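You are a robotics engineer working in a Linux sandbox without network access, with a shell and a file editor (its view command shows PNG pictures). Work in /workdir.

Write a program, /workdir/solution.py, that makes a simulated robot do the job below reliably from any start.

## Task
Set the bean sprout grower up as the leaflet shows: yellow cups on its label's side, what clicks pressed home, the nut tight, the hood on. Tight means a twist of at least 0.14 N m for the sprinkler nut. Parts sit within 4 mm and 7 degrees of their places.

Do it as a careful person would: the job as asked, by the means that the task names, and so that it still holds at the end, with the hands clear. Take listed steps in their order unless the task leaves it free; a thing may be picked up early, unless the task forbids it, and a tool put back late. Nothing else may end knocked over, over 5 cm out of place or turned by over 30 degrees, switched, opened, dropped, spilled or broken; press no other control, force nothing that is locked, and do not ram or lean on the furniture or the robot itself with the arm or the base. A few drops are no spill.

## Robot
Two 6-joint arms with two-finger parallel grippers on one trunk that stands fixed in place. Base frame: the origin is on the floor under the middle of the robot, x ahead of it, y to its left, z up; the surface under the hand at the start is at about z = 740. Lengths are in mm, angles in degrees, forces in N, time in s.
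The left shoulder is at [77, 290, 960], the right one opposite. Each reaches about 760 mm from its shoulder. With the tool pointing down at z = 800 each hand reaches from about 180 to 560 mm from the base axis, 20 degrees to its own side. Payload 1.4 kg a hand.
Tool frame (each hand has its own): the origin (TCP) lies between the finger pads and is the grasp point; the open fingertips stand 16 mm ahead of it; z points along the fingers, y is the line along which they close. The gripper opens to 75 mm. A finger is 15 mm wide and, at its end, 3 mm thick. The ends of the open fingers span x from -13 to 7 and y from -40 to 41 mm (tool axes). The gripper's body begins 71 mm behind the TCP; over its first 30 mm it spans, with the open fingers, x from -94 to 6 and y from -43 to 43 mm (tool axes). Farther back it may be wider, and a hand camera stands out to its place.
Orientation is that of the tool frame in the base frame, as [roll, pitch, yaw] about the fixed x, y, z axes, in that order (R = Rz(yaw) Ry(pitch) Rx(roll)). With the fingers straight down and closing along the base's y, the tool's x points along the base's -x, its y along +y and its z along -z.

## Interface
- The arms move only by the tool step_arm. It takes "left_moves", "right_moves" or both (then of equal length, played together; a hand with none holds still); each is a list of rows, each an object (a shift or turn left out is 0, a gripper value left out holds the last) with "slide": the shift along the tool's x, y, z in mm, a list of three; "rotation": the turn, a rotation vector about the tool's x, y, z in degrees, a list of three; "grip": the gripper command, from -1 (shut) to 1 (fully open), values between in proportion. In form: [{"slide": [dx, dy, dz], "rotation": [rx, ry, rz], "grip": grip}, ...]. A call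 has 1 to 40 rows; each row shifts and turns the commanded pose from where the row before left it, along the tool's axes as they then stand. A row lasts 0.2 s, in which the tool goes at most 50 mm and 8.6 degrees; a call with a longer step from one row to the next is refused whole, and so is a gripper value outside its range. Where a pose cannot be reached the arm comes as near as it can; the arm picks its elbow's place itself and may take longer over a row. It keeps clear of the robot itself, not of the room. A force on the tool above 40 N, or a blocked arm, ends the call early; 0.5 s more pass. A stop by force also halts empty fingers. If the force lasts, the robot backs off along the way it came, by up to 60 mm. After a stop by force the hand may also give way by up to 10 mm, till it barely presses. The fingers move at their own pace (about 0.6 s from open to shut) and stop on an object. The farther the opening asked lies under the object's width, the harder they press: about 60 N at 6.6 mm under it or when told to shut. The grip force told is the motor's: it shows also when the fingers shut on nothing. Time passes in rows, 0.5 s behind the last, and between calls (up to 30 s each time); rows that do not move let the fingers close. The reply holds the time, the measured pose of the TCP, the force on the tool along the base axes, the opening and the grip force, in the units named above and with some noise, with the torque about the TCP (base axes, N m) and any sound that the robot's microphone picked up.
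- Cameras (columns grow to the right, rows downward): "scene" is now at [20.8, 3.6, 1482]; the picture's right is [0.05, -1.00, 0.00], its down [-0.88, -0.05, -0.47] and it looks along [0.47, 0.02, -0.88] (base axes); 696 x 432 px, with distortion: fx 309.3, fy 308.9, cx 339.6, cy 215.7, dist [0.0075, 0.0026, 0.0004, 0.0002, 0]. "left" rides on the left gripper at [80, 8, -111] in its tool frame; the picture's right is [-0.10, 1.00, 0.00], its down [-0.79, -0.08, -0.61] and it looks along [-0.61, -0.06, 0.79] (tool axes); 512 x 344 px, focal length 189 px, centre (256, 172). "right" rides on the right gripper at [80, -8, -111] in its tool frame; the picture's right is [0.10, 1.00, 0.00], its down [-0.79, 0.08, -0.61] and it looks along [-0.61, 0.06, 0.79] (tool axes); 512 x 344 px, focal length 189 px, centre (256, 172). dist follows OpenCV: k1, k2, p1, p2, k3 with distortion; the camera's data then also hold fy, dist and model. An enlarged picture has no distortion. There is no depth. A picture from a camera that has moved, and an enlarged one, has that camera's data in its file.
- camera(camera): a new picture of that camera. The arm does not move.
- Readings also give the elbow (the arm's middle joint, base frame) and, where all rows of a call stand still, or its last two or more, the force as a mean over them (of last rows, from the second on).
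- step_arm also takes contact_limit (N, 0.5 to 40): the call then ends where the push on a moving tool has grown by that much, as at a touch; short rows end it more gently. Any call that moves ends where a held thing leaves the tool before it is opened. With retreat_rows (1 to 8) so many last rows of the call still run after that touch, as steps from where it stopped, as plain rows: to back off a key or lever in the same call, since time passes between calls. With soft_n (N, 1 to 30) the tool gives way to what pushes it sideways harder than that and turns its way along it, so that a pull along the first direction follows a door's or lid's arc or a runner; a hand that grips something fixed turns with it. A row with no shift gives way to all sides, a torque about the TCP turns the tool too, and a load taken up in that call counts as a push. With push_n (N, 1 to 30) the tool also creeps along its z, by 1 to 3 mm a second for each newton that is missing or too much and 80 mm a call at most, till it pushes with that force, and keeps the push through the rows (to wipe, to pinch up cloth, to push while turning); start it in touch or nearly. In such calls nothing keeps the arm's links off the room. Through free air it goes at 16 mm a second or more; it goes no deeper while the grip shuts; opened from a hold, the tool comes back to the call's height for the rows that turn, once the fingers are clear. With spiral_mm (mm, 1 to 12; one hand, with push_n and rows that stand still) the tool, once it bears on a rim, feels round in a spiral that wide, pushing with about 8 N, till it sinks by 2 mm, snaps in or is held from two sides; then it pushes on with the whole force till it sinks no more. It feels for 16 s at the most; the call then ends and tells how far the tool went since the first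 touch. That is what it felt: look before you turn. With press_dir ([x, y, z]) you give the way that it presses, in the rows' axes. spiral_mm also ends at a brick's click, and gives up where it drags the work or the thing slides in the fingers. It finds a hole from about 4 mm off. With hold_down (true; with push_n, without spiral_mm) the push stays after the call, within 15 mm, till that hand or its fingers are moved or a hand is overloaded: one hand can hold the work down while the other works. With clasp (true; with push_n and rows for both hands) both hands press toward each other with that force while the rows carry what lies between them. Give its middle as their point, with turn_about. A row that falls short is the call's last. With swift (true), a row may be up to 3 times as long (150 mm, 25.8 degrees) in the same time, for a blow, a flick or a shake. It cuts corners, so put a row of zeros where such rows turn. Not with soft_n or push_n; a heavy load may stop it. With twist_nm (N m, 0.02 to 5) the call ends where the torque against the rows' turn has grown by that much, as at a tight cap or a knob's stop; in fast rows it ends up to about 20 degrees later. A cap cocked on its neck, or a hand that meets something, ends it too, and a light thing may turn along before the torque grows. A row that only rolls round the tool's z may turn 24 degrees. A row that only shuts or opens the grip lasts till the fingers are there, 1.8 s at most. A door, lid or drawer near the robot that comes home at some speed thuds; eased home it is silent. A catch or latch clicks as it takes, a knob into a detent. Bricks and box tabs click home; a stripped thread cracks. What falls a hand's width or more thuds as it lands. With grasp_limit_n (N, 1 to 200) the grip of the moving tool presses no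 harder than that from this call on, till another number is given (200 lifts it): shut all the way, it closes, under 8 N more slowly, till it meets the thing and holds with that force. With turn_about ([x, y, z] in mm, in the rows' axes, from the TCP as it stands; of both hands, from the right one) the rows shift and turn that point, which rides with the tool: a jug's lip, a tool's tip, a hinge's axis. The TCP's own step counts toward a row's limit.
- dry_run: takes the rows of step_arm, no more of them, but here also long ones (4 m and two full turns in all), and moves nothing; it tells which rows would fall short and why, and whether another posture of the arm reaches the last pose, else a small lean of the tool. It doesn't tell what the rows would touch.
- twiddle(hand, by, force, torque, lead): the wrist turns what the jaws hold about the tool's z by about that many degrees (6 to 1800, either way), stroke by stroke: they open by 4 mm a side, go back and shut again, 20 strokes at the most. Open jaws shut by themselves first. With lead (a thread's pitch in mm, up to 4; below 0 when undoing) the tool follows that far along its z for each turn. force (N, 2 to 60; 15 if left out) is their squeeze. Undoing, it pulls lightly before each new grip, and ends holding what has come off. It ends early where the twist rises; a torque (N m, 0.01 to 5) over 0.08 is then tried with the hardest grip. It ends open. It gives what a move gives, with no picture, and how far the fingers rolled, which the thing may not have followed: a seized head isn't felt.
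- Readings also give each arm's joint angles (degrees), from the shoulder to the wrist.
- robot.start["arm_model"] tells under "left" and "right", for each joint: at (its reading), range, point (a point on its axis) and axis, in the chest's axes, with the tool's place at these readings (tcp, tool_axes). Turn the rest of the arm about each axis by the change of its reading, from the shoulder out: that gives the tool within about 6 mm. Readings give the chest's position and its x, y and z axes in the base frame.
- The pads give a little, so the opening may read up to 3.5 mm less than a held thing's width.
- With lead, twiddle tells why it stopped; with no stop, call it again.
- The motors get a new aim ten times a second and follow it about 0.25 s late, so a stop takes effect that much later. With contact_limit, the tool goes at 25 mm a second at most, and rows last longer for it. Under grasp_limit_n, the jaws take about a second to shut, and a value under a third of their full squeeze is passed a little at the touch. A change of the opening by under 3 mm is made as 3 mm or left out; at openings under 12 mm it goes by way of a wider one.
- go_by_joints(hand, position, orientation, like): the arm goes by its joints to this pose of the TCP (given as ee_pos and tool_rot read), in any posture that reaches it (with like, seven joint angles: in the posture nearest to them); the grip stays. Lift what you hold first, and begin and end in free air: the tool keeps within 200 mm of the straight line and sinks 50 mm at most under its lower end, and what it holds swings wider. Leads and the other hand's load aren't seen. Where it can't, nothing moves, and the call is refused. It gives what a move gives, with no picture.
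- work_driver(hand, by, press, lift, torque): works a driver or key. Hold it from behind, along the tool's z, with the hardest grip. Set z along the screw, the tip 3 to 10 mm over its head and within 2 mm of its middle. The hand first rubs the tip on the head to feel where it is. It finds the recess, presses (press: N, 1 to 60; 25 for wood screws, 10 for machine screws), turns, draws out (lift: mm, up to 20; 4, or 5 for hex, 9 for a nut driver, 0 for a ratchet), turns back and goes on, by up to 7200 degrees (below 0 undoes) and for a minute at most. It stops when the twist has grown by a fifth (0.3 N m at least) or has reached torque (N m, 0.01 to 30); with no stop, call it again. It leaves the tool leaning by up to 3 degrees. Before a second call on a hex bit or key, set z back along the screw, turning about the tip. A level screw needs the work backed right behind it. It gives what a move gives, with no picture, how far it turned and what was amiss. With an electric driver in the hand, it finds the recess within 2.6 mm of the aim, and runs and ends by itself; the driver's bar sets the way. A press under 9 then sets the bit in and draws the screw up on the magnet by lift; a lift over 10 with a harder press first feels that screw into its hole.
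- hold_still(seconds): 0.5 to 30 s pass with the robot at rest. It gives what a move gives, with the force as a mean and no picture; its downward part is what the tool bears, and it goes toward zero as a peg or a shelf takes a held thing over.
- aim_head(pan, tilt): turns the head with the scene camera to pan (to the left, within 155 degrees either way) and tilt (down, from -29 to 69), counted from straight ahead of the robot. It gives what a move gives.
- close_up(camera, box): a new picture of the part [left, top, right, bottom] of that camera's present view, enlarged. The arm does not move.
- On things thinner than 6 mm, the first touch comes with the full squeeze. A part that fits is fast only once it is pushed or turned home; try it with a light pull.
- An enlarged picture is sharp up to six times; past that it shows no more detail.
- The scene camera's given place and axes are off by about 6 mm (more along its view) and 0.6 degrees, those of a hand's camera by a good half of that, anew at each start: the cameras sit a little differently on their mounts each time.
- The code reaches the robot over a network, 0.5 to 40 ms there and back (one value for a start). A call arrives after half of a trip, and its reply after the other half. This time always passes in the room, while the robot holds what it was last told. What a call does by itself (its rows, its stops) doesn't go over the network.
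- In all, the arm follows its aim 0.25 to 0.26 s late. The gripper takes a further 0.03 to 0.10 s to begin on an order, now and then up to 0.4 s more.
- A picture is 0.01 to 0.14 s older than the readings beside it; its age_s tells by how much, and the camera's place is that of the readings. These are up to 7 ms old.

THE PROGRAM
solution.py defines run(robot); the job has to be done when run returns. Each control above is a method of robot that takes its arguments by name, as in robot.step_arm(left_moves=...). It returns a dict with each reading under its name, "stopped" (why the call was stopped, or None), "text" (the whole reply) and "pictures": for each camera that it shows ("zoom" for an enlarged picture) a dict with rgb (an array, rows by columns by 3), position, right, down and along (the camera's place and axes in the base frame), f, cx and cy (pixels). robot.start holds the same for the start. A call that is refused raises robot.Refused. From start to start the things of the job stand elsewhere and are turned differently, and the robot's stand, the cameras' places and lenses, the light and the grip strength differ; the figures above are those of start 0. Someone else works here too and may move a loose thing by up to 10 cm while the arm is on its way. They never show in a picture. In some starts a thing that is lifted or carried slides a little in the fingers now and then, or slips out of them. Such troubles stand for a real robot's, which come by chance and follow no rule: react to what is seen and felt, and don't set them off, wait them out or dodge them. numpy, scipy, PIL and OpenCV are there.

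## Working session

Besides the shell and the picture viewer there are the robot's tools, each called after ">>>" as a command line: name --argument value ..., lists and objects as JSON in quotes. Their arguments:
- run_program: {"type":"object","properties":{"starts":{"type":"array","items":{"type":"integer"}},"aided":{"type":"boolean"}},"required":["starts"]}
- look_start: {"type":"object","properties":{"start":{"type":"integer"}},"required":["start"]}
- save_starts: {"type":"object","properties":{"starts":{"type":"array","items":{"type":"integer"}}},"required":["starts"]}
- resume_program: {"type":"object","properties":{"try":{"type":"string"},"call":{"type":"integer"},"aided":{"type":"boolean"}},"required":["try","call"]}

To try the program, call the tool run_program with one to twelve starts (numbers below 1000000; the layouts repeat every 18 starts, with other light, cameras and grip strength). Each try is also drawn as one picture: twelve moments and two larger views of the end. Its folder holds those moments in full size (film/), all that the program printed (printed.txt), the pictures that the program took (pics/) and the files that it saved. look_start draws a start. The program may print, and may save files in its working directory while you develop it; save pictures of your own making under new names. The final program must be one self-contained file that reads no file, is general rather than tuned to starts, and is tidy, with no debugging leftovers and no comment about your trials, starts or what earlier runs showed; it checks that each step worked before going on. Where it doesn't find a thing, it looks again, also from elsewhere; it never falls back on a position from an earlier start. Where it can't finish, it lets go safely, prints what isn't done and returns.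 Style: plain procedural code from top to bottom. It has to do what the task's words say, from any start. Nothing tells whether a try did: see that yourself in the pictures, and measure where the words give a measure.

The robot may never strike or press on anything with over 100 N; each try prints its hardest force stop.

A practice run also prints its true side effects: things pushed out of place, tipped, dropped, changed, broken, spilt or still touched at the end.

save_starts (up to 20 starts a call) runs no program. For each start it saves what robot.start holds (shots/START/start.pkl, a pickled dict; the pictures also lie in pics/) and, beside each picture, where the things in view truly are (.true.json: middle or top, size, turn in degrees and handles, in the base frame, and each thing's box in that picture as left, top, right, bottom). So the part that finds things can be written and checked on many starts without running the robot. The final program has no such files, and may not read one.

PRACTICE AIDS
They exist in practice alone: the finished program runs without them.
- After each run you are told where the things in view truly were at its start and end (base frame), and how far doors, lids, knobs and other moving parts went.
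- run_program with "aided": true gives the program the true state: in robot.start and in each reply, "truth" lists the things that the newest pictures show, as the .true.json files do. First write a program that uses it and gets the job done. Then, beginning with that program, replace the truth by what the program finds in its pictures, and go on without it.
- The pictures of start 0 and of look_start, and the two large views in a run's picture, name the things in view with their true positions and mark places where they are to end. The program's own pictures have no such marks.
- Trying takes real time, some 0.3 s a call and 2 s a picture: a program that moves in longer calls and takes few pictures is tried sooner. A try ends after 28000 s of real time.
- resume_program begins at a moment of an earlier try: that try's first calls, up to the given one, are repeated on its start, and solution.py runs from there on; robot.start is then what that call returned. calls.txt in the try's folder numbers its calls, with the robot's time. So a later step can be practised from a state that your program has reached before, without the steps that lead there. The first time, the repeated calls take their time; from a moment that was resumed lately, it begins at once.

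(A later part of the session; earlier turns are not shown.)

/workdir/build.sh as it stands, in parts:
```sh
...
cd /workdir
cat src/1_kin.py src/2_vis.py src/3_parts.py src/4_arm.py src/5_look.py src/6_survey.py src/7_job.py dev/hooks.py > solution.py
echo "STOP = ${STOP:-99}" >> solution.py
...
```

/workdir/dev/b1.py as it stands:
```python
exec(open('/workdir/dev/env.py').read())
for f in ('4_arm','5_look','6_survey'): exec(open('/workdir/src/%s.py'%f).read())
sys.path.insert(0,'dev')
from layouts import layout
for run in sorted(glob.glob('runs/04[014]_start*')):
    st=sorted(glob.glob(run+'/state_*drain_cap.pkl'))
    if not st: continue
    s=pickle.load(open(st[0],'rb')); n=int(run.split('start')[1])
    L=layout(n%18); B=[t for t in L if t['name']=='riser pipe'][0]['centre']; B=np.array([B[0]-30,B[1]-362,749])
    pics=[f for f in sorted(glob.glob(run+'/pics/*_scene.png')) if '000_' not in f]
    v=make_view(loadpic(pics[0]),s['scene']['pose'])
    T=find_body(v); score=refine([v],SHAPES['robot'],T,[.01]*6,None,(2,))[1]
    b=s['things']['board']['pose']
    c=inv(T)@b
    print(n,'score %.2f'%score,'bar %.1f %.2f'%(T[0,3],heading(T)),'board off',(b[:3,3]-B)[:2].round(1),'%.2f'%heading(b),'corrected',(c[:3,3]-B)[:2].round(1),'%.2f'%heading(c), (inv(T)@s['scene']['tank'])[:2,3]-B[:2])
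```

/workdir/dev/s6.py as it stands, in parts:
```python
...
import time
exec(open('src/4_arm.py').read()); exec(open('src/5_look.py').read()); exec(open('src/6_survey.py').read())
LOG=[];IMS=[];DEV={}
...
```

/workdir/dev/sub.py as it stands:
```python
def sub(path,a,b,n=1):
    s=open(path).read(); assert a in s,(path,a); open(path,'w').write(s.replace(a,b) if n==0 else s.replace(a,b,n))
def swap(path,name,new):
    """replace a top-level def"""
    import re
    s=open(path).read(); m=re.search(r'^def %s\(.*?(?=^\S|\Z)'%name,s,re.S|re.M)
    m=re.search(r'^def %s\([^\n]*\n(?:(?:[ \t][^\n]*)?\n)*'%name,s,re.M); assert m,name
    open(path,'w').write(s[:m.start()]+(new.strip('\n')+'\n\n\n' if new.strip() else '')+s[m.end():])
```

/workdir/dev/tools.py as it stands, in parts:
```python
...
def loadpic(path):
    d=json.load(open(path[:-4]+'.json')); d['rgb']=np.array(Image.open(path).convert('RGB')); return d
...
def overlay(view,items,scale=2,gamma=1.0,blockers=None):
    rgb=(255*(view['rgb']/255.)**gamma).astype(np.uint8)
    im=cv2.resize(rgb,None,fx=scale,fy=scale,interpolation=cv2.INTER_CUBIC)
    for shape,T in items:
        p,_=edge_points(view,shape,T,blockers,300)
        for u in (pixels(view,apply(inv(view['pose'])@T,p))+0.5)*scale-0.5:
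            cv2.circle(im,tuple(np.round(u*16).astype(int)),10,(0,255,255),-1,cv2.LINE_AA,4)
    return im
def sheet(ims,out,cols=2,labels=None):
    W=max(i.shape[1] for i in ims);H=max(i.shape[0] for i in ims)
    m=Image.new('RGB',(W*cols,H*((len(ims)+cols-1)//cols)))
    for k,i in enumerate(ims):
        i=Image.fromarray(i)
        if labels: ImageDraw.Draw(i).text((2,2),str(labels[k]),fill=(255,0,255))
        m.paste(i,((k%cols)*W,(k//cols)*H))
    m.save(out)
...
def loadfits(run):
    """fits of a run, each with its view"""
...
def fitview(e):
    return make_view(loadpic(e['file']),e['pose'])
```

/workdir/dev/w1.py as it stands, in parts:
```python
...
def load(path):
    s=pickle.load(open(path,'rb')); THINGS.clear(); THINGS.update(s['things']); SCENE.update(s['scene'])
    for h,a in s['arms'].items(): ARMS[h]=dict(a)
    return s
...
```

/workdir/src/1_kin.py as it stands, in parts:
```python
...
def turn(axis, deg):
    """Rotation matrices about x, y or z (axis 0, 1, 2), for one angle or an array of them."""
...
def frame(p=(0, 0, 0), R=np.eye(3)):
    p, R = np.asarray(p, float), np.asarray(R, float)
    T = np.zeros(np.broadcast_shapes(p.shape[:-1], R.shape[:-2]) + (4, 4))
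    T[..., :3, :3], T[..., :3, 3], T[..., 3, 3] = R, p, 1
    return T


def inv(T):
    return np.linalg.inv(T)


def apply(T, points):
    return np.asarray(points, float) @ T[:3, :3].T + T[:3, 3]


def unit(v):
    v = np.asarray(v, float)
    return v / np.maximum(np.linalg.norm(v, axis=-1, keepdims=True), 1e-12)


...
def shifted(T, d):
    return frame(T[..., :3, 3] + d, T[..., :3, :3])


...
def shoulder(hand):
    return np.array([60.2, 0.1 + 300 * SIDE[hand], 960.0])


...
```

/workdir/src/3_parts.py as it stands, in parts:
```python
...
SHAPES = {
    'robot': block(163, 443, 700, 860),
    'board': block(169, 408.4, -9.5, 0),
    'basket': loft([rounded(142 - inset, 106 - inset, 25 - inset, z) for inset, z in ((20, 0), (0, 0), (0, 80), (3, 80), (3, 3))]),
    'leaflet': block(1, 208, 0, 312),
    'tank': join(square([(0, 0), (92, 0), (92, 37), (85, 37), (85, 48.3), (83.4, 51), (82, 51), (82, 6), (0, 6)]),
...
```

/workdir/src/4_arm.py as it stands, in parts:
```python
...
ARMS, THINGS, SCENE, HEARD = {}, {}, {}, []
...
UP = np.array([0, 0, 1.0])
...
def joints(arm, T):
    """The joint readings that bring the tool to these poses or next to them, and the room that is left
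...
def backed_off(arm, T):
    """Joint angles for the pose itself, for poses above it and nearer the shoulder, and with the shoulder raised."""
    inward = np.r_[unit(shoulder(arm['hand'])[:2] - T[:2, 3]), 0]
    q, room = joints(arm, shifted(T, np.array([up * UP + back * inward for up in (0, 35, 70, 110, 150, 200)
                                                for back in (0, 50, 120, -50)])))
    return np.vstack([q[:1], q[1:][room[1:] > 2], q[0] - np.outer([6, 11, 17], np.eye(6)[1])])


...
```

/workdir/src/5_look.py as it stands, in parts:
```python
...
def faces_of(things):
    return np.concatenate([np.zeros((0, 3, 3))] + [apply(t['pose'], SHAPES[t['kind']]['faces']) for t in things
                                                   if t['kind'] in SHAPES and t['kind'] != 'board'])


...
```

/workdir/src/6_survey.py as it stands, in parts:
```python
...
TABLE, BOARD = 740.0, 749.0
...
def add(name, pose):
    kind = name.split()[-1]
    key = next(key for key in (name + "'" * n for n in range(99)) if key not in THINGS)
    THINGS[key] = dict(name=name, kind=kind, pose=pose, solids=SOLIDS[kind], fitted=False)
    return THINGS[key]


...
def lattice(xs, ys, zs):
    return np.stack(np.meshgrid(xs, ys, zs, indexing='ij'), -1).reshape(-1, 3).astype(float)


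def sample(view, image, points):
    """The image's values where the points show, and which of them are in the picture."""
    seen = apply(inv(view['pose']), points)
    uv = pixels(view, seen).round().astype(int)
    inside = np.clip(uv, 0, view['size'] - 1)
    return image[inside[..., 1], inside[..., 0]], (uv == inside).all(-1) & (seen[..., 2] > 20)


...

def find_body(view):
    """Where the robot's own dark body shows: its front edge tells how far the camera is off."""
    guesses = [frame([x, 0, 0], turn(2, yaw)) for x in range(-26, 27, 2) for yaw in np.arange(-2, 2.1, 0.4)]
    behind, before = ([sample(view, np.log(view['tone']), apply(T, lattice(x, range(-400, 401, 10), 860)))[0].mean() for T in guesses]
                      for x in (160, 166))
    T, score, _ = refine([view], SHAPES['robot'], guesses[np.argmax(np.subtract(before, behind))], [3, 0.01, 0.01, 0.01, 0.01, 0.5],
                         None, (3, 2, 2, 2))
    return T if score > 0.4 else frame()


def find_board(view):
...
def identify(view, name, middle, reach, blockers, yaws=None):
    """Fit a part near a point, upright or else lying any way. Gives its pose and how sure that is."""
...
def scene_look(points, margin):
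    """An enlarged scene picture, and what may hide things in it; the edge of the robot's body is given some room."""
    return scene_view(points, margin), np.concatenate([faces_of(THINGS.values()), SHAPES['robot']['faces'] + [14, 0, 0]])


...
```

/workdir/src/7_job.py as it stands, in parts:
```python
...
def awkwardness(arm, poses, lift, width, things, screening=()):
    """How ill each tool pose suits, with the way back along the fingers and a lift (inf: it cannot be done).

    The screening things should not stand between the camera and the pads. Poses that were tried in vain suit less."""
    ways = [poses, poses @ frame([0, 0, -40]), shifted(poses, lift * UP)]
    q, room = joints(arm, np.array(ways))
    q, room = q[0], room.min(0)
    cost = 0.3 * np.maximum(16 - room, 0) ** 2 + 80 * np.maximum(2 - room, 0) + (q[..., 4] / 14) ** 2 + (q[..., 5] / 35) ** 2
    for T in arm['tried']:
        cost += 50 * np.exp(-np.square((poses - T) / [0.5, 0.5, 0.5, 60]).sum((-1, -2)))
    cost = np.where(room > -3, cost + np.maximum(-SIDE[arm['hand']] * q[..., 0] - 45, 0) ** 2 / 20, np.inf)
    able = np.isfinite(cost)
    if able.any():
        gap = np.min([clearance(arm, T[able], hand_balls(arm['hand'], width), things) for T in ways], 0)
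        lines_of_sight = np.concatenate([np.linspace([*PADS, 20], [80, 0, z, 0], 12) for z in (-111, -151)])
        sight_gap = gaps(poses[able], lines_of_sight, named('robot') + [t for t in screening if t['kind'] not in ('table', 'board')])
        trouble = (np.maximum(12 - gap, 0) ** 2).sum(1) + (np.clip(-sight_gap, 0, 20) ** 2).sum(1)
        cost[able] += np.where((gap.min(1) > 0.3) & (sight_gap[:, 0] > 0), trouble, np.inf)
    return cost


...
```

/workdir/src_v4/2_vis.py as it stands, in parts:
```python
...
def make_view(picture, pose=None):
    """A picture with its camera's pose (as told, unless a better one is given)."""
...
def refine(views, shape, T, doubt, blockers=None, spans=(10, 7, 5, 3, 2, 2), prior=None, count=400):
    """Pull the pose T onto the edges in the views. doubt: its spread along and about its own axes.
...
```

```bash
cd /workdir; cat > /tmp/p.py <<'E'
exec(open('dev/sub.py').read())
swap('src/6_survey.py','find_body','''def find_body(view):
    """Where the robot's own body shows: its front edge, the nearest in the picture, tells how far the camera is off."""
    def likelihood(T):
        behind, before = (sample(view, np.log(view['tone']), apply(T, lattice(x, range(-400, 401, 10), 860)))[0] for x in (160, 166))
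        return np.minimum(np.abs(before - behind).mean(1), 0.15).mean() - 0.002 * T[0, 3]

    T = max((frame([x, 0, 0], turn(2, yaw)) for x in range(-26, 27, 2) for yaw in np.arange(-2, 2.1, 0.4)), key=likelihood)
    T, score, _ = refine([view], SHAPES['robot'], T, [3, 0.01, 0.01, 0.01, 0.01, 0.5], None, (4, 3, 2, 2))
    return T if score > 0.4 else frame()
''')
E
python3 /tmp/p.py; python3 dev/b1.py | cut -c1-100
```

```text
20 score 0.71 bar -6.0 -0.57 board off [-4.4 -7.1] -0.54 corrected [ 1.1 -3.4] 0.03 [60.41 -2.17]
21 score 0.78 bar -9.5 -0.01 board off [-8.7  7.5] -0.00 corrected [0.8 7.5] 0.00 [60.78  8.52]
22 score 0.79 bar -5.8 0.42 board off [-5.   3.9] 0.43 corrected [1.6 1.1] 0.01 [60.87  1.52]
24 score 0.69 bar -0.3 0.19 board off [-5.6  1.6] 0.21 corrected [-5.4 -0.1] 0.01 [56.64 -1.65]
26 score 0.73 bar -2.2 0.01 board off [-0.8 -1. ] 0.00 corrected [ 1.4 -1. ] -0.00 [61.14  0.51]
28 score 0.68 bar 5.6 0.51 board off [6.1 1.1] 0.49 corrected [ 0.5 -3.1] -0.03 [60.56 -1.91]
30 score 0.71 bar -0.2 0.05 board off [ 0.1 -1.3] 0.01 corrected [ 0.3 -1.6] -0.04 [60.5  -1.18]
31 score 0.69 bar -1.4 -0.32 board off [ 0.5 14.4] -0.32 corrected [ 1.8 16.5] 0.00 [61.68 14.72]
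32 score 0.74 bar -9.5 0.31 board off [-9.1 -4.9] 0.35 corrected [ 0.  -7.1] 0.04 [60.09 -5.01]
33 score 0.70 bar 0.8 1.36 board off [2.5 7.4] 1.34 corrected [ 0.5 -3.8] -0.02 [59.18 -2.58]
34 score 0.73 bar 0.2 0.66 board off [ 0.4 -1.9] 0.70 corrected [ 0.6 -7.3] 0.05 [59.09 -7.79]
35 score 0.70 bar -1.4 0.96 board off [-1.8  5.5] 0.98 corrected [ 0.5 -2.4] 0.02 [60.54 -0.95]
54 score 0.73 bar -6.0 -0.03 board off [-6.2 -3.6] -0.01 corrected [-0.2 -3.4] 0.02 [59.4  -2.01]
56 score 0.77 bar -1.6 -1.16 board off [ 0.8 -7.5] -1.15 corrected [1.4 0.1] 0.01 [61.3   1.24]
57 score 0.70 bar -7.5 -0.24 board off [-6.6  1.9] -0.24 corrected [1.  3.5] 0.01 [60.98  4.6 ]
60 score 0.77 bar 4.1 0.37 board off [ 4.7 -5.2] 0.43 corrected [ 0.6 -8.5] 0.07 [60.13 -8.47]
62 score 0.66 bar -2.1 -0.00 board off [-1. -3.] 0.01 corrected [ 1.1 -3. ] 0.02 [61.43 -1.27]
63 score 0.65 bar -2.3 0.12 board off [-1.  -1.5] 0.13 corrected [ 1.1 -2.3] 0.00 [60.9  -1.41]
64 score 0.72 bar -3.4 0.20 board off [-3.  -0.9] 0.21 corrected [ 0.4 -2.5] 0.01 [60.46 -0.88]
66 score 0.70 bar -3.6 -0.38 board off [-4.1 -3.8] -0.40 corrected [-0.1 -1. ] -0.02 [60.73 -0.06]
67 score 0.67 bar 1.6 0.20 board off [3.6 3.8] 0.19 corrected [2.  2.5] -0.01 [60.97  0.85]
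69 score 0.76 bar -10.5 0.26 board off [-9.7 -4.2] 0.24 corrected [ 0.5 -6.3] -0.02 [60.59 -5.38]
70 score 0.69 bar 11.0 -0.18 board off [12. -1.] -0.17 corrected [0.9 0.5] 0.01 [60.69  3.34]
71 score 0.69 bar -14.9 0.07 board off [-14.5  -0. ] 0.07 corrected [ 0.5 -0.6] -0.01 [60.7  -0.39]
```

```bash
cd /workdir; cat > /tmp/p.py <<'E'
exec(open('dev/sub.py').read())
sub('src/6_survey.py',"SHAPES['robot']['faces'] + [14, 0, 0]","SHAPES['robot']['faces'] + [3, 0, 0]")
sub('src/7_job.py',"(sight_gap[:, 0] > 0)","(sight_gap[:, 0] > -10)")
sub('src/4_arm.py','''    """Joint angles for the pose itself, for poses above it and nearer the shoulder, and with the shoulder raised."""
    inward = np.r_[unit(shoulder(arm['hand'])[:2] - T[:2, 3]), 0]
    q, room = joints(arm, shifted(T, np.array([up * UP + back * inward for up in (0, 35, 70, 110, 150, 200)
                                                for back in (0, 50, 120, -50)])))
''','''    """Joint angles for the pose itself, for poses above it, nearer the shoulder or back along the fingers,
    and with the shoulder raised."""
    inward = np.r_[unit(shoulder(arm['hand'])[:2] - T[:2, 3]), 0]
    shifts = [up * UP + back * inward for up in (0, 35, 70, 110, 150, 200) for back in (0, 50, 120, -50)]
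    q, room = joints(arm, shifted(T, np.array(shifts + [-back * T[:3, 2] for back in (50, 100)])))
''')
E
python3 /tmp/p.py; grep -n "def fitview" -A12 dev/tools.py; grep -n "def loadfits" -A10 dev/tools.py
cat > dev/w2.py <<'E'
exec(open('/workdir/dev/env.py').read())
for f in ('4_arm','5_look','6_survey'): exec(open('/workdir/src/%s.py'%f).read())
DEV={};IMS=[]
def show(tag,view,items,blockers,score,*more):
    print('      ',tag,'%.2f'%score,*more); IMS.append(overlay(view,items,1,0.8,blockers)[100:330,200:500])
for run,n,true in (('044_start56',16,(190,109,762)),('044_start57',17,(191,-84,762)),('040_start20',None,(190,109,762)),('040_start21',None,(191,-84,762))):
    run='runs/'+run; s=pickle.load(open(sorted(glob.glob(run+'/state_*drain_cap.pkl'))[0],'rb'))
    v=make_view(loadpic([f for f in sorted(glob.glob(run+'/pics/*_scene.png')) if '000_' not in f][0]),s['scene']['pose']); F=inv(find_body(v))
    THINGS.clear(); add('robot',frame()); add('table',frame([500,0,TABLE])); add('board',F@s['things']['board']['pose'])
    E=loadfits(run); e=min([e for e in E if e['tag']=='weight' and e['call']<60],key=lambda e:np.linalg.norm(e['T'][:2,3]-true[:2]))
    view=fitview(e); view['pose']=F@view['pose']; view['grey']=s['scene']['lens']['grey']
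    bl=np.concatenate([faces_of(THINGS.values()),SHAPES['robot']['faces']+[3,0,0]])
    T,sc=identify(view,'weight',np.array(true)+[4,2,0.],8+.4*45,bl); print(run,apply(T,[0,0,15.5]),true,sc)
sheet(IMS,'/tmp/a.png',4)
E
python3 dev/w2.py
```

```text
105:def fitview(e):
106-    return make_view(loadpic(e['file']),e['pose'])
93:def loadfits(run):
94-    """fits of a run, each with its view"""
95-    F=[];f=open(run+'/fits.pkl','rb')
96-    while True:
97-        try: F.append(pickle.load(f))
98-        except EOFError: break
99-    calls=[int(l.split()[0]) for l in open(run+'/calls.txt') if l.split() and l.split()[-1]=='close_up']
100-    files=sorted(glob.glob(run+'/pics/*_zoom.png'),key=lambda f:int(os.path.basename(f).split('_')[0]))
101-    m=dict(zip(calls[::-1],files[::-1]))
102-    for e in F:
103-        c=max(k for k in m if k<=e['call']); e['file']=m[c]Traceback (most recent call last):
  File "/workdir/dev/w2.py", line 10, in <module>
    E=loadfits(run); e=min([e for e in E if e['tag']=='weight' and e['call']<60],key=lambda e:np.linalg.norm(e['T'][:2,3]-true[:2]))
                                            ~^^^^^^^
TypeError: 'int' object is not subscriptable
```

```bash
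cd /workdir; sed -n 100,106p dev/tools.py; sed -i 's/E=loadfits(run);/E=loadfits(run); E=list(E.values()) if isinstance(E,dict) else E;/' dev/w2.py; python3 dev/w2.py
```

```text
    files=sorted(glob.glob(run+'/pics/*_zoom.png'),key=lambda f:int(os.path.basename(f).split('_')[0]))
    m=dict(zip(calls[::-1],files[::-1]))
    for e in F:
        c=max(k for k in m if k<=e['call']); e['file']=m[c]
    return {e['n']:e for e in F}
def fitview(e):
    return make_view(loadpic(e['file']),e['pose'])
       weight 0.73 [196.25 110.13 748.45] tilt 20 depth -4.3 raw 0.77 sup 0.71 col 0.73
runs/044_start56 [190.95 110.1  763.01] (190, 109, 762) 0.7341104484721762
       weight 0.82 [197.66 -79.89 748.27] tilt 21 depth -3.6 raw 0.88 sup 0.83 col 0.62
runs/044_start57 [192.15 -79.75 762.76] (191, -84, 762) 0.8216515635854794
       weight 0.74 [196.11 106.67 748.23] tilt 20 depth -5.6 raw 0.82 sup 0.78 col 0.62
runs/040_start20 [190.9  106.53 762.83] (190, 109, 762) 0.7443254343652781
       weight 0.78 [197.53 -75.75 748.55] tilt 22 depth -4.3 raw 0.81 sup 0.65 col 0.67
runs/040_start21 [191.85 -75.71 762.97] (191, -84, 762) 0.778267498040412
```

```bash
cd /workdir; for s in 54 60 62 63 64; do echo "== $s"; grep -E "strokes|\] stroke|thread|REPLY|TROUBLE" runs/044_start$s/trace.txt | awk '/strokes/{on=1} on' | sed -E 's/ +/ /g; s/\[ /[/g; s/ \{\} rel 0//; s/ off .*//' | awk '/thread/{t=$3" "$4" "$5" "$6" "$7" "$8; next} {print $0" | "t; t=""}' | cut -c1-150 | tail -22; done
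```

```text
== 54
[559 896s] stroke 77 by 107 squeeze 6.0 twist 0.05 w 29.0 [-3.9, -4.8, 1.2] | thread 4.27 gap 4.28 skew 65.8
[566 911s] stroke 81 by 111 squeeze 6.0 twist 0.10 w 29.0 [-3.7, -5.6, 1.1] | thread 3.98 gap 4.14 skew 63.1
[573 925s] stroke 79 by 109 squeeze 6.0 twist 0.06 w 27.6 [-4.0, -4.3, 0.2] | thread 3.62 gap 3.67 skew 62.8
[583 942s] stroke 83 by 113 squeeze 6.0 twist 0.08 w 29.7 [-4.5, -4.4, 0.8] | thread 3.41 gap 3.73 skew 59.1
[593 960s] stroke 79 by 109 squeeze 6.0 twist 0.07 w 27.6 [-4.3, -4.8, 0.1] | thread 3.09 gap 3.24 skew 57.0
[601 976s] stroke 75 by 105 squeeze 6.0 twist 0.05 w 27.6 [-5.3, -4.0, 0.5] | thread 2.74 gap 2.80 skew 53.5
[608 990s] stroke 92 by 122 squeeze 6.0 twist 0.08 w 29.4 [-3.9, -4.4, 0.8] | thread 2.38 gap 2.41 skew 52.1
[615 1004s] stroke 78 by 108 squeeze 6.0 twist 0.07 w 27.6 [-4.0, -4.1, 1.5] | thread 2.02 gap 2.13 skew 47.8
[623 1021s] stroke 83 by 113 squeeze 6.0 twist 0.08 w 29.4 [-4.4, -4.1, 2.4] | thread 1.56 gap 1.38 skew 46.5
[630 1035s] stroke 80 by 110 squeeze 6.0 twist 0.06 w 28.0 [-5.1, -4.1, 1.2] | thread 1.12 gap 1.02 skew 43.2
[637 1050s] stroke 77 by 107 squeeze 6.0 twist 0.22 w 28.3 [-4.1, -4.9, 0.2] | thread 0.66 gap 0.50 skew 38.8
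[644 1063s] REPLY step_arm stopped in row 9 (right hand): the held thing left the tool; the commanded pose is now the measured one [] | thread 0.32 ga
[645 1064s] TROUBLE the right arm was stopped: stopped in row 9 (right hand): the held thing left the tool; the commanded pose is now the measured one
[656 1074s] strokes right 30 105.0 138 | 
[664 1098s] stroke 85 by 104 squeeze 18.0 twist 0.20 w 28.0 [-4.0, -4.4, -0.2] | thread 0.18 gap 0.18 skew 14.0
[673 1114s] stroke 93 by 39 squeeze 22.0 twist 0.27 w 27.3 [5.6, 2.1, 1.2] | thread -0.15 gap -0.10 skew 39.2
[682 1134s] stroke 69 by 102 squeeze 26.0 twist 0.14 w 27.6 [-5.5, -4.6, 0.6] | thread -0.35 gap -0.49 skew 16.2
[690 1149s] stroke 96 by 35 squeeze 30.0 twist 0.23 w 29.0 [3.5, 1.7, 2.0] | thread -0.53 gap -0.18 skew 35.2
[699 1168s] stroke 104 by 99 squeeze 34.0 twist 0.24 w 26.9 [-3.4, -3.1, 2.1] | thread -0.44 gap 0.00 skew 9.2
[707 1182s] stroke 103 by 34 squeeze 38.0 twist 0.34 w 26.9 [3.6, 1.3, 2.6] | thread -0.37 gap 0.46 skew 33.5
[715 1192s] stroke 77 by 8 squeeze 38.0 twist 0.13 w 26.9 [5.1, 2.5, 1.3] | thread -0.08 gap 0.72 skew 8.1
[723 1202s] stroke 73 by 4 squeeze 38.0 twist 0.10 w 27.3 [4.6, 3.2, 1.7] | thread 0.16 gap 0.70 skew 4.0
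== 60
[753 1214s] stroke 69 by 87 squeeze 6.0 twist 0.06 w 28.0 [-5.0, -5.2, 0.8] | thread 1.51 gap 1.65 skew 36.0
[760 1227s] stroke 53 by 71 squeeze 6.0 twist 0.09 w 29.8 [-5.3, -5.1, 1.3] | thread 1.25 gap 1.34 skew 36.5
[767 1241s] stroke 57 by 75 squeeze 6.0 twist 0.06 w 27.7 [-6.0, -5.6, 1.7] | thread 1.04 gap 1.12 skew 39.9
[777 1258s] stroke 59 by 77 squeeze 6.0 twist 0.05 w 29.4 [-5.3, -5.4, 1.2] | thread 0.79 gap 0.81 skew 37.2
[787 1274s] REPLY step_arm stopped in row 12 (right hand): the held thing left the tool; the commanded pose is now the measured one [] | thread 0.54 g
[788 1275s] TROUBLE the right arm was stopped: stopped in row 12 (right hand): the held thing left the tool; the commanded pose is now the measured on
[799 1286s] strokes right 50 78.0 96 | 
[806 1305s] stroke 45 by 63 squeeze 6.0 twist 0.17 w 29.4 [-3.6, -5.2, 1.8] | thread 0.42 gap 0.42 skew 48.9
[813 1318s] REPLY step_arm stopped in row 14 (right hand): the held thing left the tool; the commanded pose is now the measured one [] | thread 0.30 g
[814 1319s] TROUBLE the right arm was stopped: stopped in row 14 (right hand): the held thing left the tool; the commanded pose is now the measured on
[819 1326s] REPLY step_arm stopped in row 9 (right hand): the held thing left the tool; the commanded pose is now the measured one ['heard=pop'] | 
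[820 1327s] TROUBLE the right arm was stopped: stopped in row 9 (right hand): the held thing left the tool; the commanded pose is now the measured one
[831 1336s] strokes right 50 81.0 99 | 
[840 1356s] REPLY step_arm stopped in row 4 (right hand): the arm was blocked; the commanded pose is now the measured one [] | 
[842 1359s] REPLY step_arm stopped in row 7 (right hand): the arm was blocked (hand on something outside); the commanded pose is now the measured one 
[850 1373s] stroke 53 by 71 squeeze 18.0 twist 0.11 w 27.8 [-3.6, -4.0, 2.6] | thread 0.17 gap 0.17 skew 14.4
[858 1391s] stroke 80 by 61 squeeze 22.0 twist 0.25 w 27.4 [-5.4, -4.1, 3.4] | thread 0.00 gap 0.16 skew 60.9
[866 1403s] stroke 73 by 30 squeeze 26.0 twist 0.17 w 27.0 [4.1, 2.7, 2.0] | thread -0.13 gap 0.02 skew 30.5
[877 1421s] stroke 48 by 66 squeeze 30.0 twist 0.33 w 27.0 [-4.8, -5.5, 1.0] | thread -0.12 gap 0.13 skew 9.7
[885 1437s] stroke 62 by 55 squeeze 30.0 twist 0.28 w 29.0 [-3.8, -4.3, 3.1] | thread -0.18 gap 0.16 skew 55.2
[894 1449s] stroke 54 by 12 squeeze 30.0 twist 0.25 w 29.0 [4.3, 2.4, 1.3] | thread -0.17 gap 0.22 skew 12.3
[926 1492s] REPLY step_arm stopped in row 4 (right hand): the arm was blocked; the commanded pose is now the measured one [] | thread -0.09 gap 0.15 s
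== 62
[534 858s] stroke 26 by 144 squeeze 6.0 twist 0.03 w 28.1 [-5.5, 3.9, 0.4] | thread 5.79 gap 5.80 skew 61.5
[541 874s] stroke 25 by 144 squeeze 6.0 twist 0.04 w 27.8 [-6.1, 2.7, 0.2] | thread 5.27 gap 5.21 skew 57.1
[548 890s] stroke 30 by 149 squeeze 6.0 twist 0.07 w 27.6 [-6.0, 3.3, -0.2] | thread 4.57 gap 4.17 skew 52.2
[555 906s] stroke 40 by 158 squeeze 6.0 twist 0.05 w 29.5 [-5.6, 2.5, 0.5] | thread 4.06 gap 4.08 skew 46.8
[562 922s] stroke 26 by 145 squeeze 6.0 twist 0.08 w 29.2 [-4.5, 3.2, 0.4] | thread 3.49 gap 3.45 skew 42.0
[569 937s] stroke 25 by 143 squeeze 6.0 twist 0.05 w 27.9 [-5.2, 3.1, -0.7] | thread 2.97 gap 2.92 skew 36.9
[576 953s] stroke 25 by 143 squeeze 6.0 twist 0.07 w 27.4 [-4.9, 2.7, 0.7] | thread 2.46 gap 2.43 skew 32.4
[583 969s] stroke 29 by 148 squeeze 6.0 twist 0.07 w 28.9 [-5.2, 3.3, 0.2] | thread 1.95 gap 1.93 skew 29.0
[590 985s] stroke 28 by 147 squeeze 6.0 twist 0.04 w 29.7 [-5.1, 1.9, 0.3] | thread 1.40 gap 1.33 skew 24.3
[600 1004s] stroke 27 by 146 squeeze 6.0 twist 0.10 w 29.1 [-5.4, 2.3, 0.6] | thread 0.99 gap 1.20 skew 20.1
[607 1021s] REPLY step_arm stopped in row 21 (left hand): the held thing left the tool; the commanded pose is now the measured one [] | thread 0.54 ga
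[608 1022s] TROUBLE the left arm was stopped: stopped in row 21 (left hand): the held thing left the tool; the commanded pose is now the measured one 
[618 1031s] strokes left 20 43.5 162 | 
[626 1048s] REPLY step_arm stopped in row 8 (left hand): the held thing left the tool; the commanded pose is now the measured one [] | thread 0.45 gap
[627 1049s] TROUBLE the left arm was stopped: stopped in row 8 (left hand): the held thing left the tool; the commanded pose is now the measured one |
[637 1059s] strokes left 20 42.0 162 | 
[648 1083s] stroke 30 by 71 squeeze 18.0 twist 0.32 w 27.4 [0.0, -2.3, 0.3] | thread 0.25 gap 0.25 skew 71.0
[656 1096s] stroke 25 by 32 squeeze 18.0 twist 0.22 w 27.4 [3.8, -3.2, 2.1] | thread 0.06 gap 0.19 skew 32.2
[667 1111s] stroke 8 by 15 squeeze 18.0 twist 0.02 w 27.4 [4.6, -3.7, 3.3] | thread 0.01 gap 0.14 skew 14.9
[675 1122s] stroke 39 by 10 squeeze 18.0 twist 0.15 w 27.1 [3.4, -3.0, 4.2] | thread -0.13 gap -0.32 skew 10.1
[686 1136s] stroke 34 by 4 squeeze 18.0 twist 0.06 w 27.1 [3.2, -3.6, 3.4] | thread -0.18 gap -0.21 skew 3.9
[695 1146s] stroke 33 by 4 squeeze 18.0 twist 0.09 w 27.3 [4.1, -4.7, 1.5] | thread -0.22 gap -0.28 skew 3.9
== 63
[512 804s] strokes right 20 108.0 162 | 
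[521 824s] stroke 102 by 156 squeeze 6.0 twist 0.06 w 29.4 [-2.9, -3.4, -1.2] | thread 7.89 gap 7.89 skew -0.9
[528 840s] stroke 91 by 145 squeeze 6.0 twist 0.08 w 29.1 [-2.8, -2.6, 0.6] | thread 7.32 gap 7.26 skew 84.6
[535 856s] stroke 90 by 144 squeeze 6.0 twist 0.07 w 27.9 [-3.6, -1.9, 0.4] | thread 6.84 gap 6.88 skew 82.0
[543 873s] stroke 89 by 143 squeeze 6.0 twist 0.10 w 27.6 [-2.5, -2.1, -0.6] | thread 6.36 gap 6.40 skew 75.3
[550 889s] stroke 95 by 149 squeeze 6.0 twist 0.08 w 27.6 [-3.0, -3.1, 0.2] | thread 5.86 gap 5.87 skew 70.5
[557 905s] stroke 104 by 158 squeeze 6.0 twist 0.07 w 29.4 [-3.8, -2.9, 0.8] | thread 5.34 gap 5.31 skew 65.6
[567 924s] stroke 91 by 145 squeeze 6.0 twist 0.07 w 29.4 [-2.3, -1.9, -0.1] | thread 4.80 gap 4.82 skew 61.1
[575 941s] stroke 90 by 144 squeeze 6.0 twist 0.06 w 27.6 [-3.7, -2.0, 1.2] | thread 4.30 gap 4.31 skew 56.1
[584 960s] stroke 88 by 142 squeeze 6.0 twist 0.07 w 27.6 [-3.2, -3.5, 1.2] | thread 3.77 gap 3.73 skew 50.9
[591 976s] stroke 96 by 150 squeeze 6.0 twist 0.08 w 27.6 [-3.4, -3.2, -0.2] | thread 3.26 gap 3.23 skew 46.1
[598 992s] stroke 105 by 159 squeeze 6.0 twist 0.04 w 29.4 [-2.0, -3.7, 1.3] | thread 2.74 gap 2.75 skew 41.1
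[605 1008s] stroke 91 by 145 squeeze 6.0 twist 0.10 w 29.4 [-3.2, -3.0, 1.2] | thread 2.17 gap 2.13 skew 36.0
[615 1027s] stroke 91 by 145 squeeze 6.0 twist 0.07 w 27.6 [-1.7, -2.3, -0.2] | thread 1.79 gap 2.05 skew 30.7
[623 1045s] stroke 88 by 142 squeeze 6.0 twist 0.08 w 27.6 [-3.2, -2.8, 0.0] | thread 1.37 gap 1.52 skew 25.6
[630 1060s] stroke 95 by 149 squeeze 6.0 twist 0.06 w 27.6 [-4.1, -3.0, -0.4] | thread 0.96 gap 1.14 skew 20.9
[637 1077s] stroke 105 by 159 squeeze 6.0 twist 0.12 w 29.8 [-1.8, -2.8, 0.4] | thread 0.51 gap 0.66 skew 15.9
[646 1099s] stroke 92 by 98 squeeze 18.0 twist 0.08 w 28.5 [-3.3, -3.4, 0.4] | thread 0.03 gap 0.16 skew 8.2
[654 1115s] stroke 87 by 42 squeeze 22.0 twist 0.10 w 27.0 [3.9, 1.8, 1.2] | thread -0.29 gap -0.25 skew 42.4
[663 1134s] stroke 95 by 110 squeeze 26.0 twist 0.36 w 27.3 [-3.9, -4.0, 0.1] | thread -0.31 gap -0.05 skew 19.9
[671 1149s] stroke 102 by 29 squeeze 26.0 twist 0.07 w 28.5 [3.3, 0.6, 4.1] | thread -0.25 gap 0.64 skew 29.1
[681 1162s] stroke 82 by 10 squeeze 26.0 twist 0.14 w 29.1 [3.1, 0.8, 2.8] | thread 0.01 gap 0.72 skew 9.9
== 64
[691 1132s] stroke 85 by 109 squeeze 6.0 twist 0.07 w 27.7 [-4.5, -5.0, 1.6] | thread 4.09 gap 4.14 skew 28.8
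[701 1148s] REPLY step_arm stopped in row 7 (right hand): the held thing left the tool; the commanded pose is now the measured one [] | thread 3.70 ga
[702 1149s] TROUBLE the right arm was stopped: stopped in row 7 (right hand): the held thing left the tool; the commanded pose is now the measured one
[713 1160s] strokes right 40 90.0 114 | 
[720 1178s] stroke 59 by 83 squeeze 6.0 twist 0.08 w 29.2 [-5.2, -5.7, 0.7] | thread 3.41 gap 3.41 skew 34.1
[728 1195s] stroke 86 by 110 squeeze 6.0 twist 0.07 w 29.1 [-4.5, -4.8, 2.0] | thread 3.15 gap 3.19 skew 36.4
[735 1209s] stroke 84 by 108 squeeze 6.0 twist 0.04 w 27.6 [-4.8, -4.9, 1.1] | thread 2.78 gap 2.80 skew 32.5
[742 1225s] stroke 89 by 113 squeeze 6.0 twist 0.10 w 29.5 [-3.6, -5.7, 1.8] | thread 2.48 gap 2.62 skew 36.0
[749 1240s] stroke 85 by 109 squeeze 6.0 twist 0.11 w 27.6 [-4.4, -5.1, 1.1] | thread 2.17 gap 2.35 skew 32.4
[756 1254s] stroke 80 by 104 squeeze 6.0 twist 0.06 w 27.6 [-4.1, -4.4, 0.8] | thread 1.84 gap 1.94 skew 28.9
[766 1272s] stroke 62 by 86 squeeze 6.0 twist 0.03 w 27.9 [-4.7, -4.8, 1.2] | thread 1.48 gap 1.49 skew 35.8
[774 1288s] stroke 83 by 107 squeeze 6.0 twist 0.11 w 27.9 [-6.0, -4.1, 0.3] | thread 1.21 gap 1.26 skew 33.7
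[783 1304s] stroke 66 by 90 squeeze 6.0 twist 0.08 w 27.7 [-5.3, -4.3, 1.0] | thread 0.92 gap 1.09 skew 53.5
[790 1318s] REPLY step_arm stopped in row 13 (right hand): the held thing left the tool; the commanded pose is now the measured one [] | thread 0.65 g
[791 1318s] TROUBLE the right arm was stopped: stopped in row 13 (right hand): the held thing left the tool; the commanded pose is now the measured on
[802 1329s] strokes right 40 90.0 114 | 
[809 1349s] stroke 61 by 85 squeeze 6.0 twist 0.04 w 28.1 [-4.1, -5.2, -0.1] | thread 0.63 gap 0.63 skew 45.3
[818 1365s] stroke 64 by 88 squeeze 6.0 twist 0.17 w 29.4 [-4.6, -5.4, 0.3] | thread 0.39 gap 0.51 skew 32.2
[826 1384s] stroke 70 by 94 squeeze 18.0 twist 0.25 w 27.3 [-4.0, -4.8, 1.5] | thread 0.17 gap 0.34 skew 13.2
[834 1400s] stroke 85 by 52 squeeze 22.0 twist 0.33 w 27.2 [1.2, -0.1, 2.1] | thread -0.05 gap 0.16 skew 51.5
[842 1412s] stroke 86 by 21 squeeze 22.0 twist 0.22 w 27.2 [3.8, 2.5, 1.8] | thread -0.16 gap -0.03 skew 20.7
[850 1421s] stroke 72 by 6 squeeze 22.0 twist 0.08 w 27.2 [4.9, 2.2, 2.2] | thread -0.16 gap -0.00 skew 6.1
```

```bash
cd /workdir; for f in dev/x4.py dev/x5.py dev/x6.py; do echo "# $f"; cat $f; done; ls runs; grep -h -E "thread|stroke|rel" runs/043_start44/trace.txt | sed -E 's/ +/ /g' | cut -c1-200 | tail -30
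```

```text
# dev/x4.py

for k in list(STEPS):
    if 'cup' in k or 'weight' in k or 'cap' in k: del STEPS[k]
LIMIT = 1000
def shove(arm, F):
    J = rates(arm, apply(tool(arm), PADS))
    wind = np.degrees(np.degrees(np.asarray(F, float) @ J[:3]) / 1000 / STIFFNESS)
    aim = DEV['q0'] + arm['sag'] + wind + np.clip(4 * wind, -arm['band'], arm['band'])
    send(arm, list(np.linspace(arm['aim'], aim, 3)[1:]) + [aim], pressing=True)
def probe(arm):
    DEV['strokes'] = n = DEV.get('strokes', 0) + 1
    ways = {3: ('x', [1, 0, 0]), 5: ('y', [0, 1, 0]), 7: ('up', [0, 0, 1]), 9: ('xup', [-1, 0, 1])}
    if n not in ways or popped(): return False
    DEV['q0'], p0 = arm['q'].copy(), apply(tool(arm), PADS)
    for f in (1, 2, 3, 4, 6, 8, 10, 13, 16, 20):
        shove(arm, f * np.array(ways[n][1]))
        note('PROBE', ways[n][0], f, apply(tool(arm), PADS) - p0, DEV['reply'][arm['hand'] + '_wrist_force'], HEARD[-1:])
        if popped(): break
    shove(arm, [0, 0, 0])
    hand_view(arm, outline(THINGS['cross']), 20)
    note('PROBED', apply(tool(arm), PADS) - p0, true_lean())
    return True
# dev/x5.py

def shove(arm, F):
    J = rates(arm, apply(tool(arm), PADS))
    wind = np.degrees(np.degrees(np.asarray(F, float) @ J[:3]) / 1000 / STIFFNESS)
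    aim = DEV['q0'] + arm['sag'] + wind + np.clip(4 * wind, -arm['band'], arm['band'])
    send(arm, list(np.linspace(arm['aim'], aim, 3)[1:]) + [aim], pressing=True)
def measure(arm, tag):
    riser, tank, deck = named('riser')[0], THINGS['tank'], named('deck')[0]
    view = hand_view(arm, np.vstack([outline(riser), outline(deck)]), 5)
    near = hand_view(arm, outline(riser)[8:], 10)
    T, s1, _ = locate(view, SHAPES['tank'], [tank['pose']], 12, [4, 4, 4, 2, 2, 2], screens(arm, tank))
    fix = T @ inv(tank['pose'])
    D, s3, _ = locate(view, SHAPES['deck'], [fix @ deck['pose']], 5, [2, 2, 2, 1, 1, 1], screens(arm, deck))
    R, s2, _ = locate(near, SHAPES['riser'], [fix @ riser['pose'], tool(arm) @ inv(DEV['grip'])], 8, [0.3, 0.3, 3, 3, 3, 1], screens(arm, riser))
    rel, drel = inv(T) @ R, inv(T) @ D
    r = DEV['reply']
    note(tag, HEARD[-1:], 'F', r[arm['hand'] + '_wrist_force'], 'moved', apply(tool(arm), PADS) - DEV['p0'], 'riser', rel[:3, 3], 'lean', np.degrees(rel[:2, 2]), 'deck', drel[:3, 3], np.degrees(drel[:2, 2]), '%.2f %.2f' % (s1, s2),
         [(t['centre'], t['tilt']) for t in DEV.get('truth', []) if t['name'] in ('riser pipe', 'water pump')])
def run(robot):
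    begin_log(robot); done = {}
    resume(robot, done)
    arm, riser = ARMS['left'], named('riser')[0]
    grip = DEV['grip'] = choose_grip(arm, riser, riser['pose'], 10)[1]
    travel(arm, riser['pose'] @ grip @ frame([0, 0, -40]), 32)
    sight_grower(arm, outline(THINGS['tank']))
    settle(arm, riser['pose'] @ grip @ frame([0, 0, -3]))
    sight_grower(arm, outline(THINGS['tank']))
    settle(arm, riser['pose'] @ grip, 1)
    DEV['p0'] = apply(tool(arm), PADS)
    measure(arm, 'open')
    set_fingers(arm, 0, 50)
    press(arm, 0)
    for name, way in (('+x', [1, 0, 0]), ('-x', [-1, 0, 0]), ('+y', [0, 1, 0]), ('up', [0, 0, 1]), ('+x', [1, 0, 0]), ('up', [0, 0, 1])):
        DEV['q0'], DEV['p0'] = arm['q'].copy(), apply(tool(arm), PADS)
        measure(arm, 'start')
        for f in (2, 4, 6, 8, 10, 13):
            shove(arm, f * np.array(way))
            measure(arm, '%s %d' % (name, f))
            if popped() or np.linalg.norm(apply(tool(arm), PADS) - DEV['p0']) > 9: break
        shove(arm, [0, 0, 0]); measure(arm, 'back')
        if popped():
            set_fingers(arm, 30); measure(arm, 'released')
            set_fingers(arm, 0, 50); press(arm, 0)
            for f in (3, 6, 10, 15, 20, 25):
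                press(arm, f); measure(arm, 'press %d' % f)
                if not popped(): break
            press(arm, 0); measure(arm, 'eased')
        set_fingers(arm, 30); measure(arm, 'released')
        set_fingers(arm, 0, 50); press(arm, 0)
# dev/x6.py

def shove(arm, F):
    J = rates(arm, apply(tool(arm), PADS))
    wind = np.degrees(np.degrees(np.asarray(F, float) @ J[:3]) / 1000 / STIFFNESS)
    aim = DEV['q0'] + arm['sag'] + wind + np.clip(4 * wind, -arm['band'], arm['band'])
    send(arm, list(np.linspace(arm['aim'], aim, 3)[1:]) + [aim], pressing=True)
def state(arm, tag):
    hand_view(arm, outline(THINGS['tank']), 5)
    note('STATE', tag, HEARD[-1:], DEV['reply'][arm['hand'] + '_wrist_force'], arm['width'], arm['squeeze'], [(t['name'][-4:], t['centre'], t['tilt'], t['yaw']) for t in DEV.get('truth', []) if t['name'] in ('riser pipe', 'water pump', 'sprinkler nut')])
def run(robot):
    begin_log(robot); done = {}
    resume(robot, done)
    arm, lean, first, length = choose_stroke()
    park_others(arm)
    start = grip_pose('nut', first - 18, lean)
    travel(arm, frame(THINGS['nut']['pose'][:3, 3]) @ start @ frame([0, 0, -40]), NUT_OPEN)
    sight_grower(arm, outline(THINGS['tank']))
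    straight(arm, frame(THINGS['nut']['pose'][:3, 3] + 4 * UP) @ start)
    for S in (6, 4, 6, 3, 10):
        gap = look_at_nut(arm); state(arm, 'gap %.2f' % gap)
        yaw = grip_nut(arm, lean, first, S); state(arm, 'gripped %d' % S)
        swing(arm, lean, yaw, first - length, 7, 1.2, rest=0, free=False, push=2)
        note('stroke by', yaw - first + length, arm['twist'])
        send(arm, [arm['aim']] * 3); state(arm, 'turned')
        set_fingers(arm, NUT_OPEN)
        swing(arm, lean, first - length, first - 18, 7, 3)
    look_at_nut(arm); yaw = grip_nut(arm, lean, first, 25)
    DEV['q0'] = arm['q'].copy()
    for f in (4, 6, 8, 10):
        if not popped(): shove(arm, [f, 0, 0]); state(arm, 'shove %d' % f)
    shove(arm, [0, 0, 0]); state(arm, 'back')
    def release(): 
        set_fingers(arm, NUT_OPEN); order(arm, 'hold_still', seconds=2); state(arm, 'released')
    def pressing(S, most=20):
        look_at_nut(arm); grip_nut(arm, lean, first, S)
        for f in (3, 6, 10, 15, 20, 25, 30):
            if popped() and f <= most: press(arm, f); state(arm, 'press %d' % f)
        press(arm, 0); release()
    release()
    if popped(): pressing(15)
    for lift in (3, 6, 10):
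        if popped():
            look_at_nut(arm); grip_nut(arm, lean, first, 15)
            straight(arm, shifted(tool(arm), lift * UP), 3, free=False); state(arm, 'lifted %d' % lift)
            release()
        if popped(): pressing(25)
    for k in range(4):
        if popped():
            look_at_nut(arm); yaw = grip_nut(arm, lean, first, 15)
            swing(arm, lean, yaw, yaw - 40, 3, 1.2, free=False, push=8); state(arm, 'turned')
            release()
            swing(arm, lean, yaw - 40, first - 18, 7, 3)
002_start1
003_start0
004_start0
005_start0
006_start0
006_start15
006_start3
007_start0
007_start14
007_start15
007_start16
007_start17
007_start2
007_start3
007_start4
007_start6
007_start7
007_start9
008_start0
008_start3
009_start1
010_start1
011_start1
012_start1
013_start1
014_start1
015_start1
016_start1
017_start1
017_start4
018_start1
019_start1
020_start1
021_start1
022_start1
023_start1
024_start1
025_start1
026_start1
027_start1
028_start1
029_start16
029_start2
029_start4
029_start7
030_start16
031_start16
032_start16
033_start16
034_start16
035_start16
036_start16
037_start0
037_start16
037_start2
037_start4
037_start6
037_start9
038_start4
039_start9
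040_start20
040_start21
040_start22
040_start24
040_start26
040_start28
040_start30
040_start31
040_start32
040_start33
040_start34
040_start35
041_start37
041_start39
041_start41
041_start42
041_start43
041_start44
041_start46
041_start47
041_start48
041_start51
041_start52
041_start53
042_start44
043_start44
044_start54
044_start56
044_start57
044_start60
044_start62
044_start63
044_start64
044_start66
044_start67
044_start69
044_start70
044_start71
[210 313s] stroke by 154.64596234593495 0.03
[223 332s] stroke by 144.1573750550731 0.03
[233 347s] stroke by 143.06951098110684 0.06
[243 363s] stroke by 147.25407830554684 0.07
[253 380s] stroke by 157.2714531098375 0.04
[269 397s] STATE released ['pop'] [1.4, -1.4, -0.1] 42.6 0.0 [('pump', [430.0, 0.0, 770.0], 0, 0.0), ('pipe', [430.0, 0.0, 830.0], 0, -169.0), (' nut', [430.0, 0.0, 881.0], 0, -34.0)]
[285 413s] STATE released ['snap'] [-1.0, 0.6, -0.7] 42.6 0.0 [('pump', [430.0, 0.0, 770.0], 0, 0.0), ('pipe', [430.0, 0.0, 829.0], 0, 177.0), (' nut', [430.0, 0.0, 880.0], 0, -47.0)]
```

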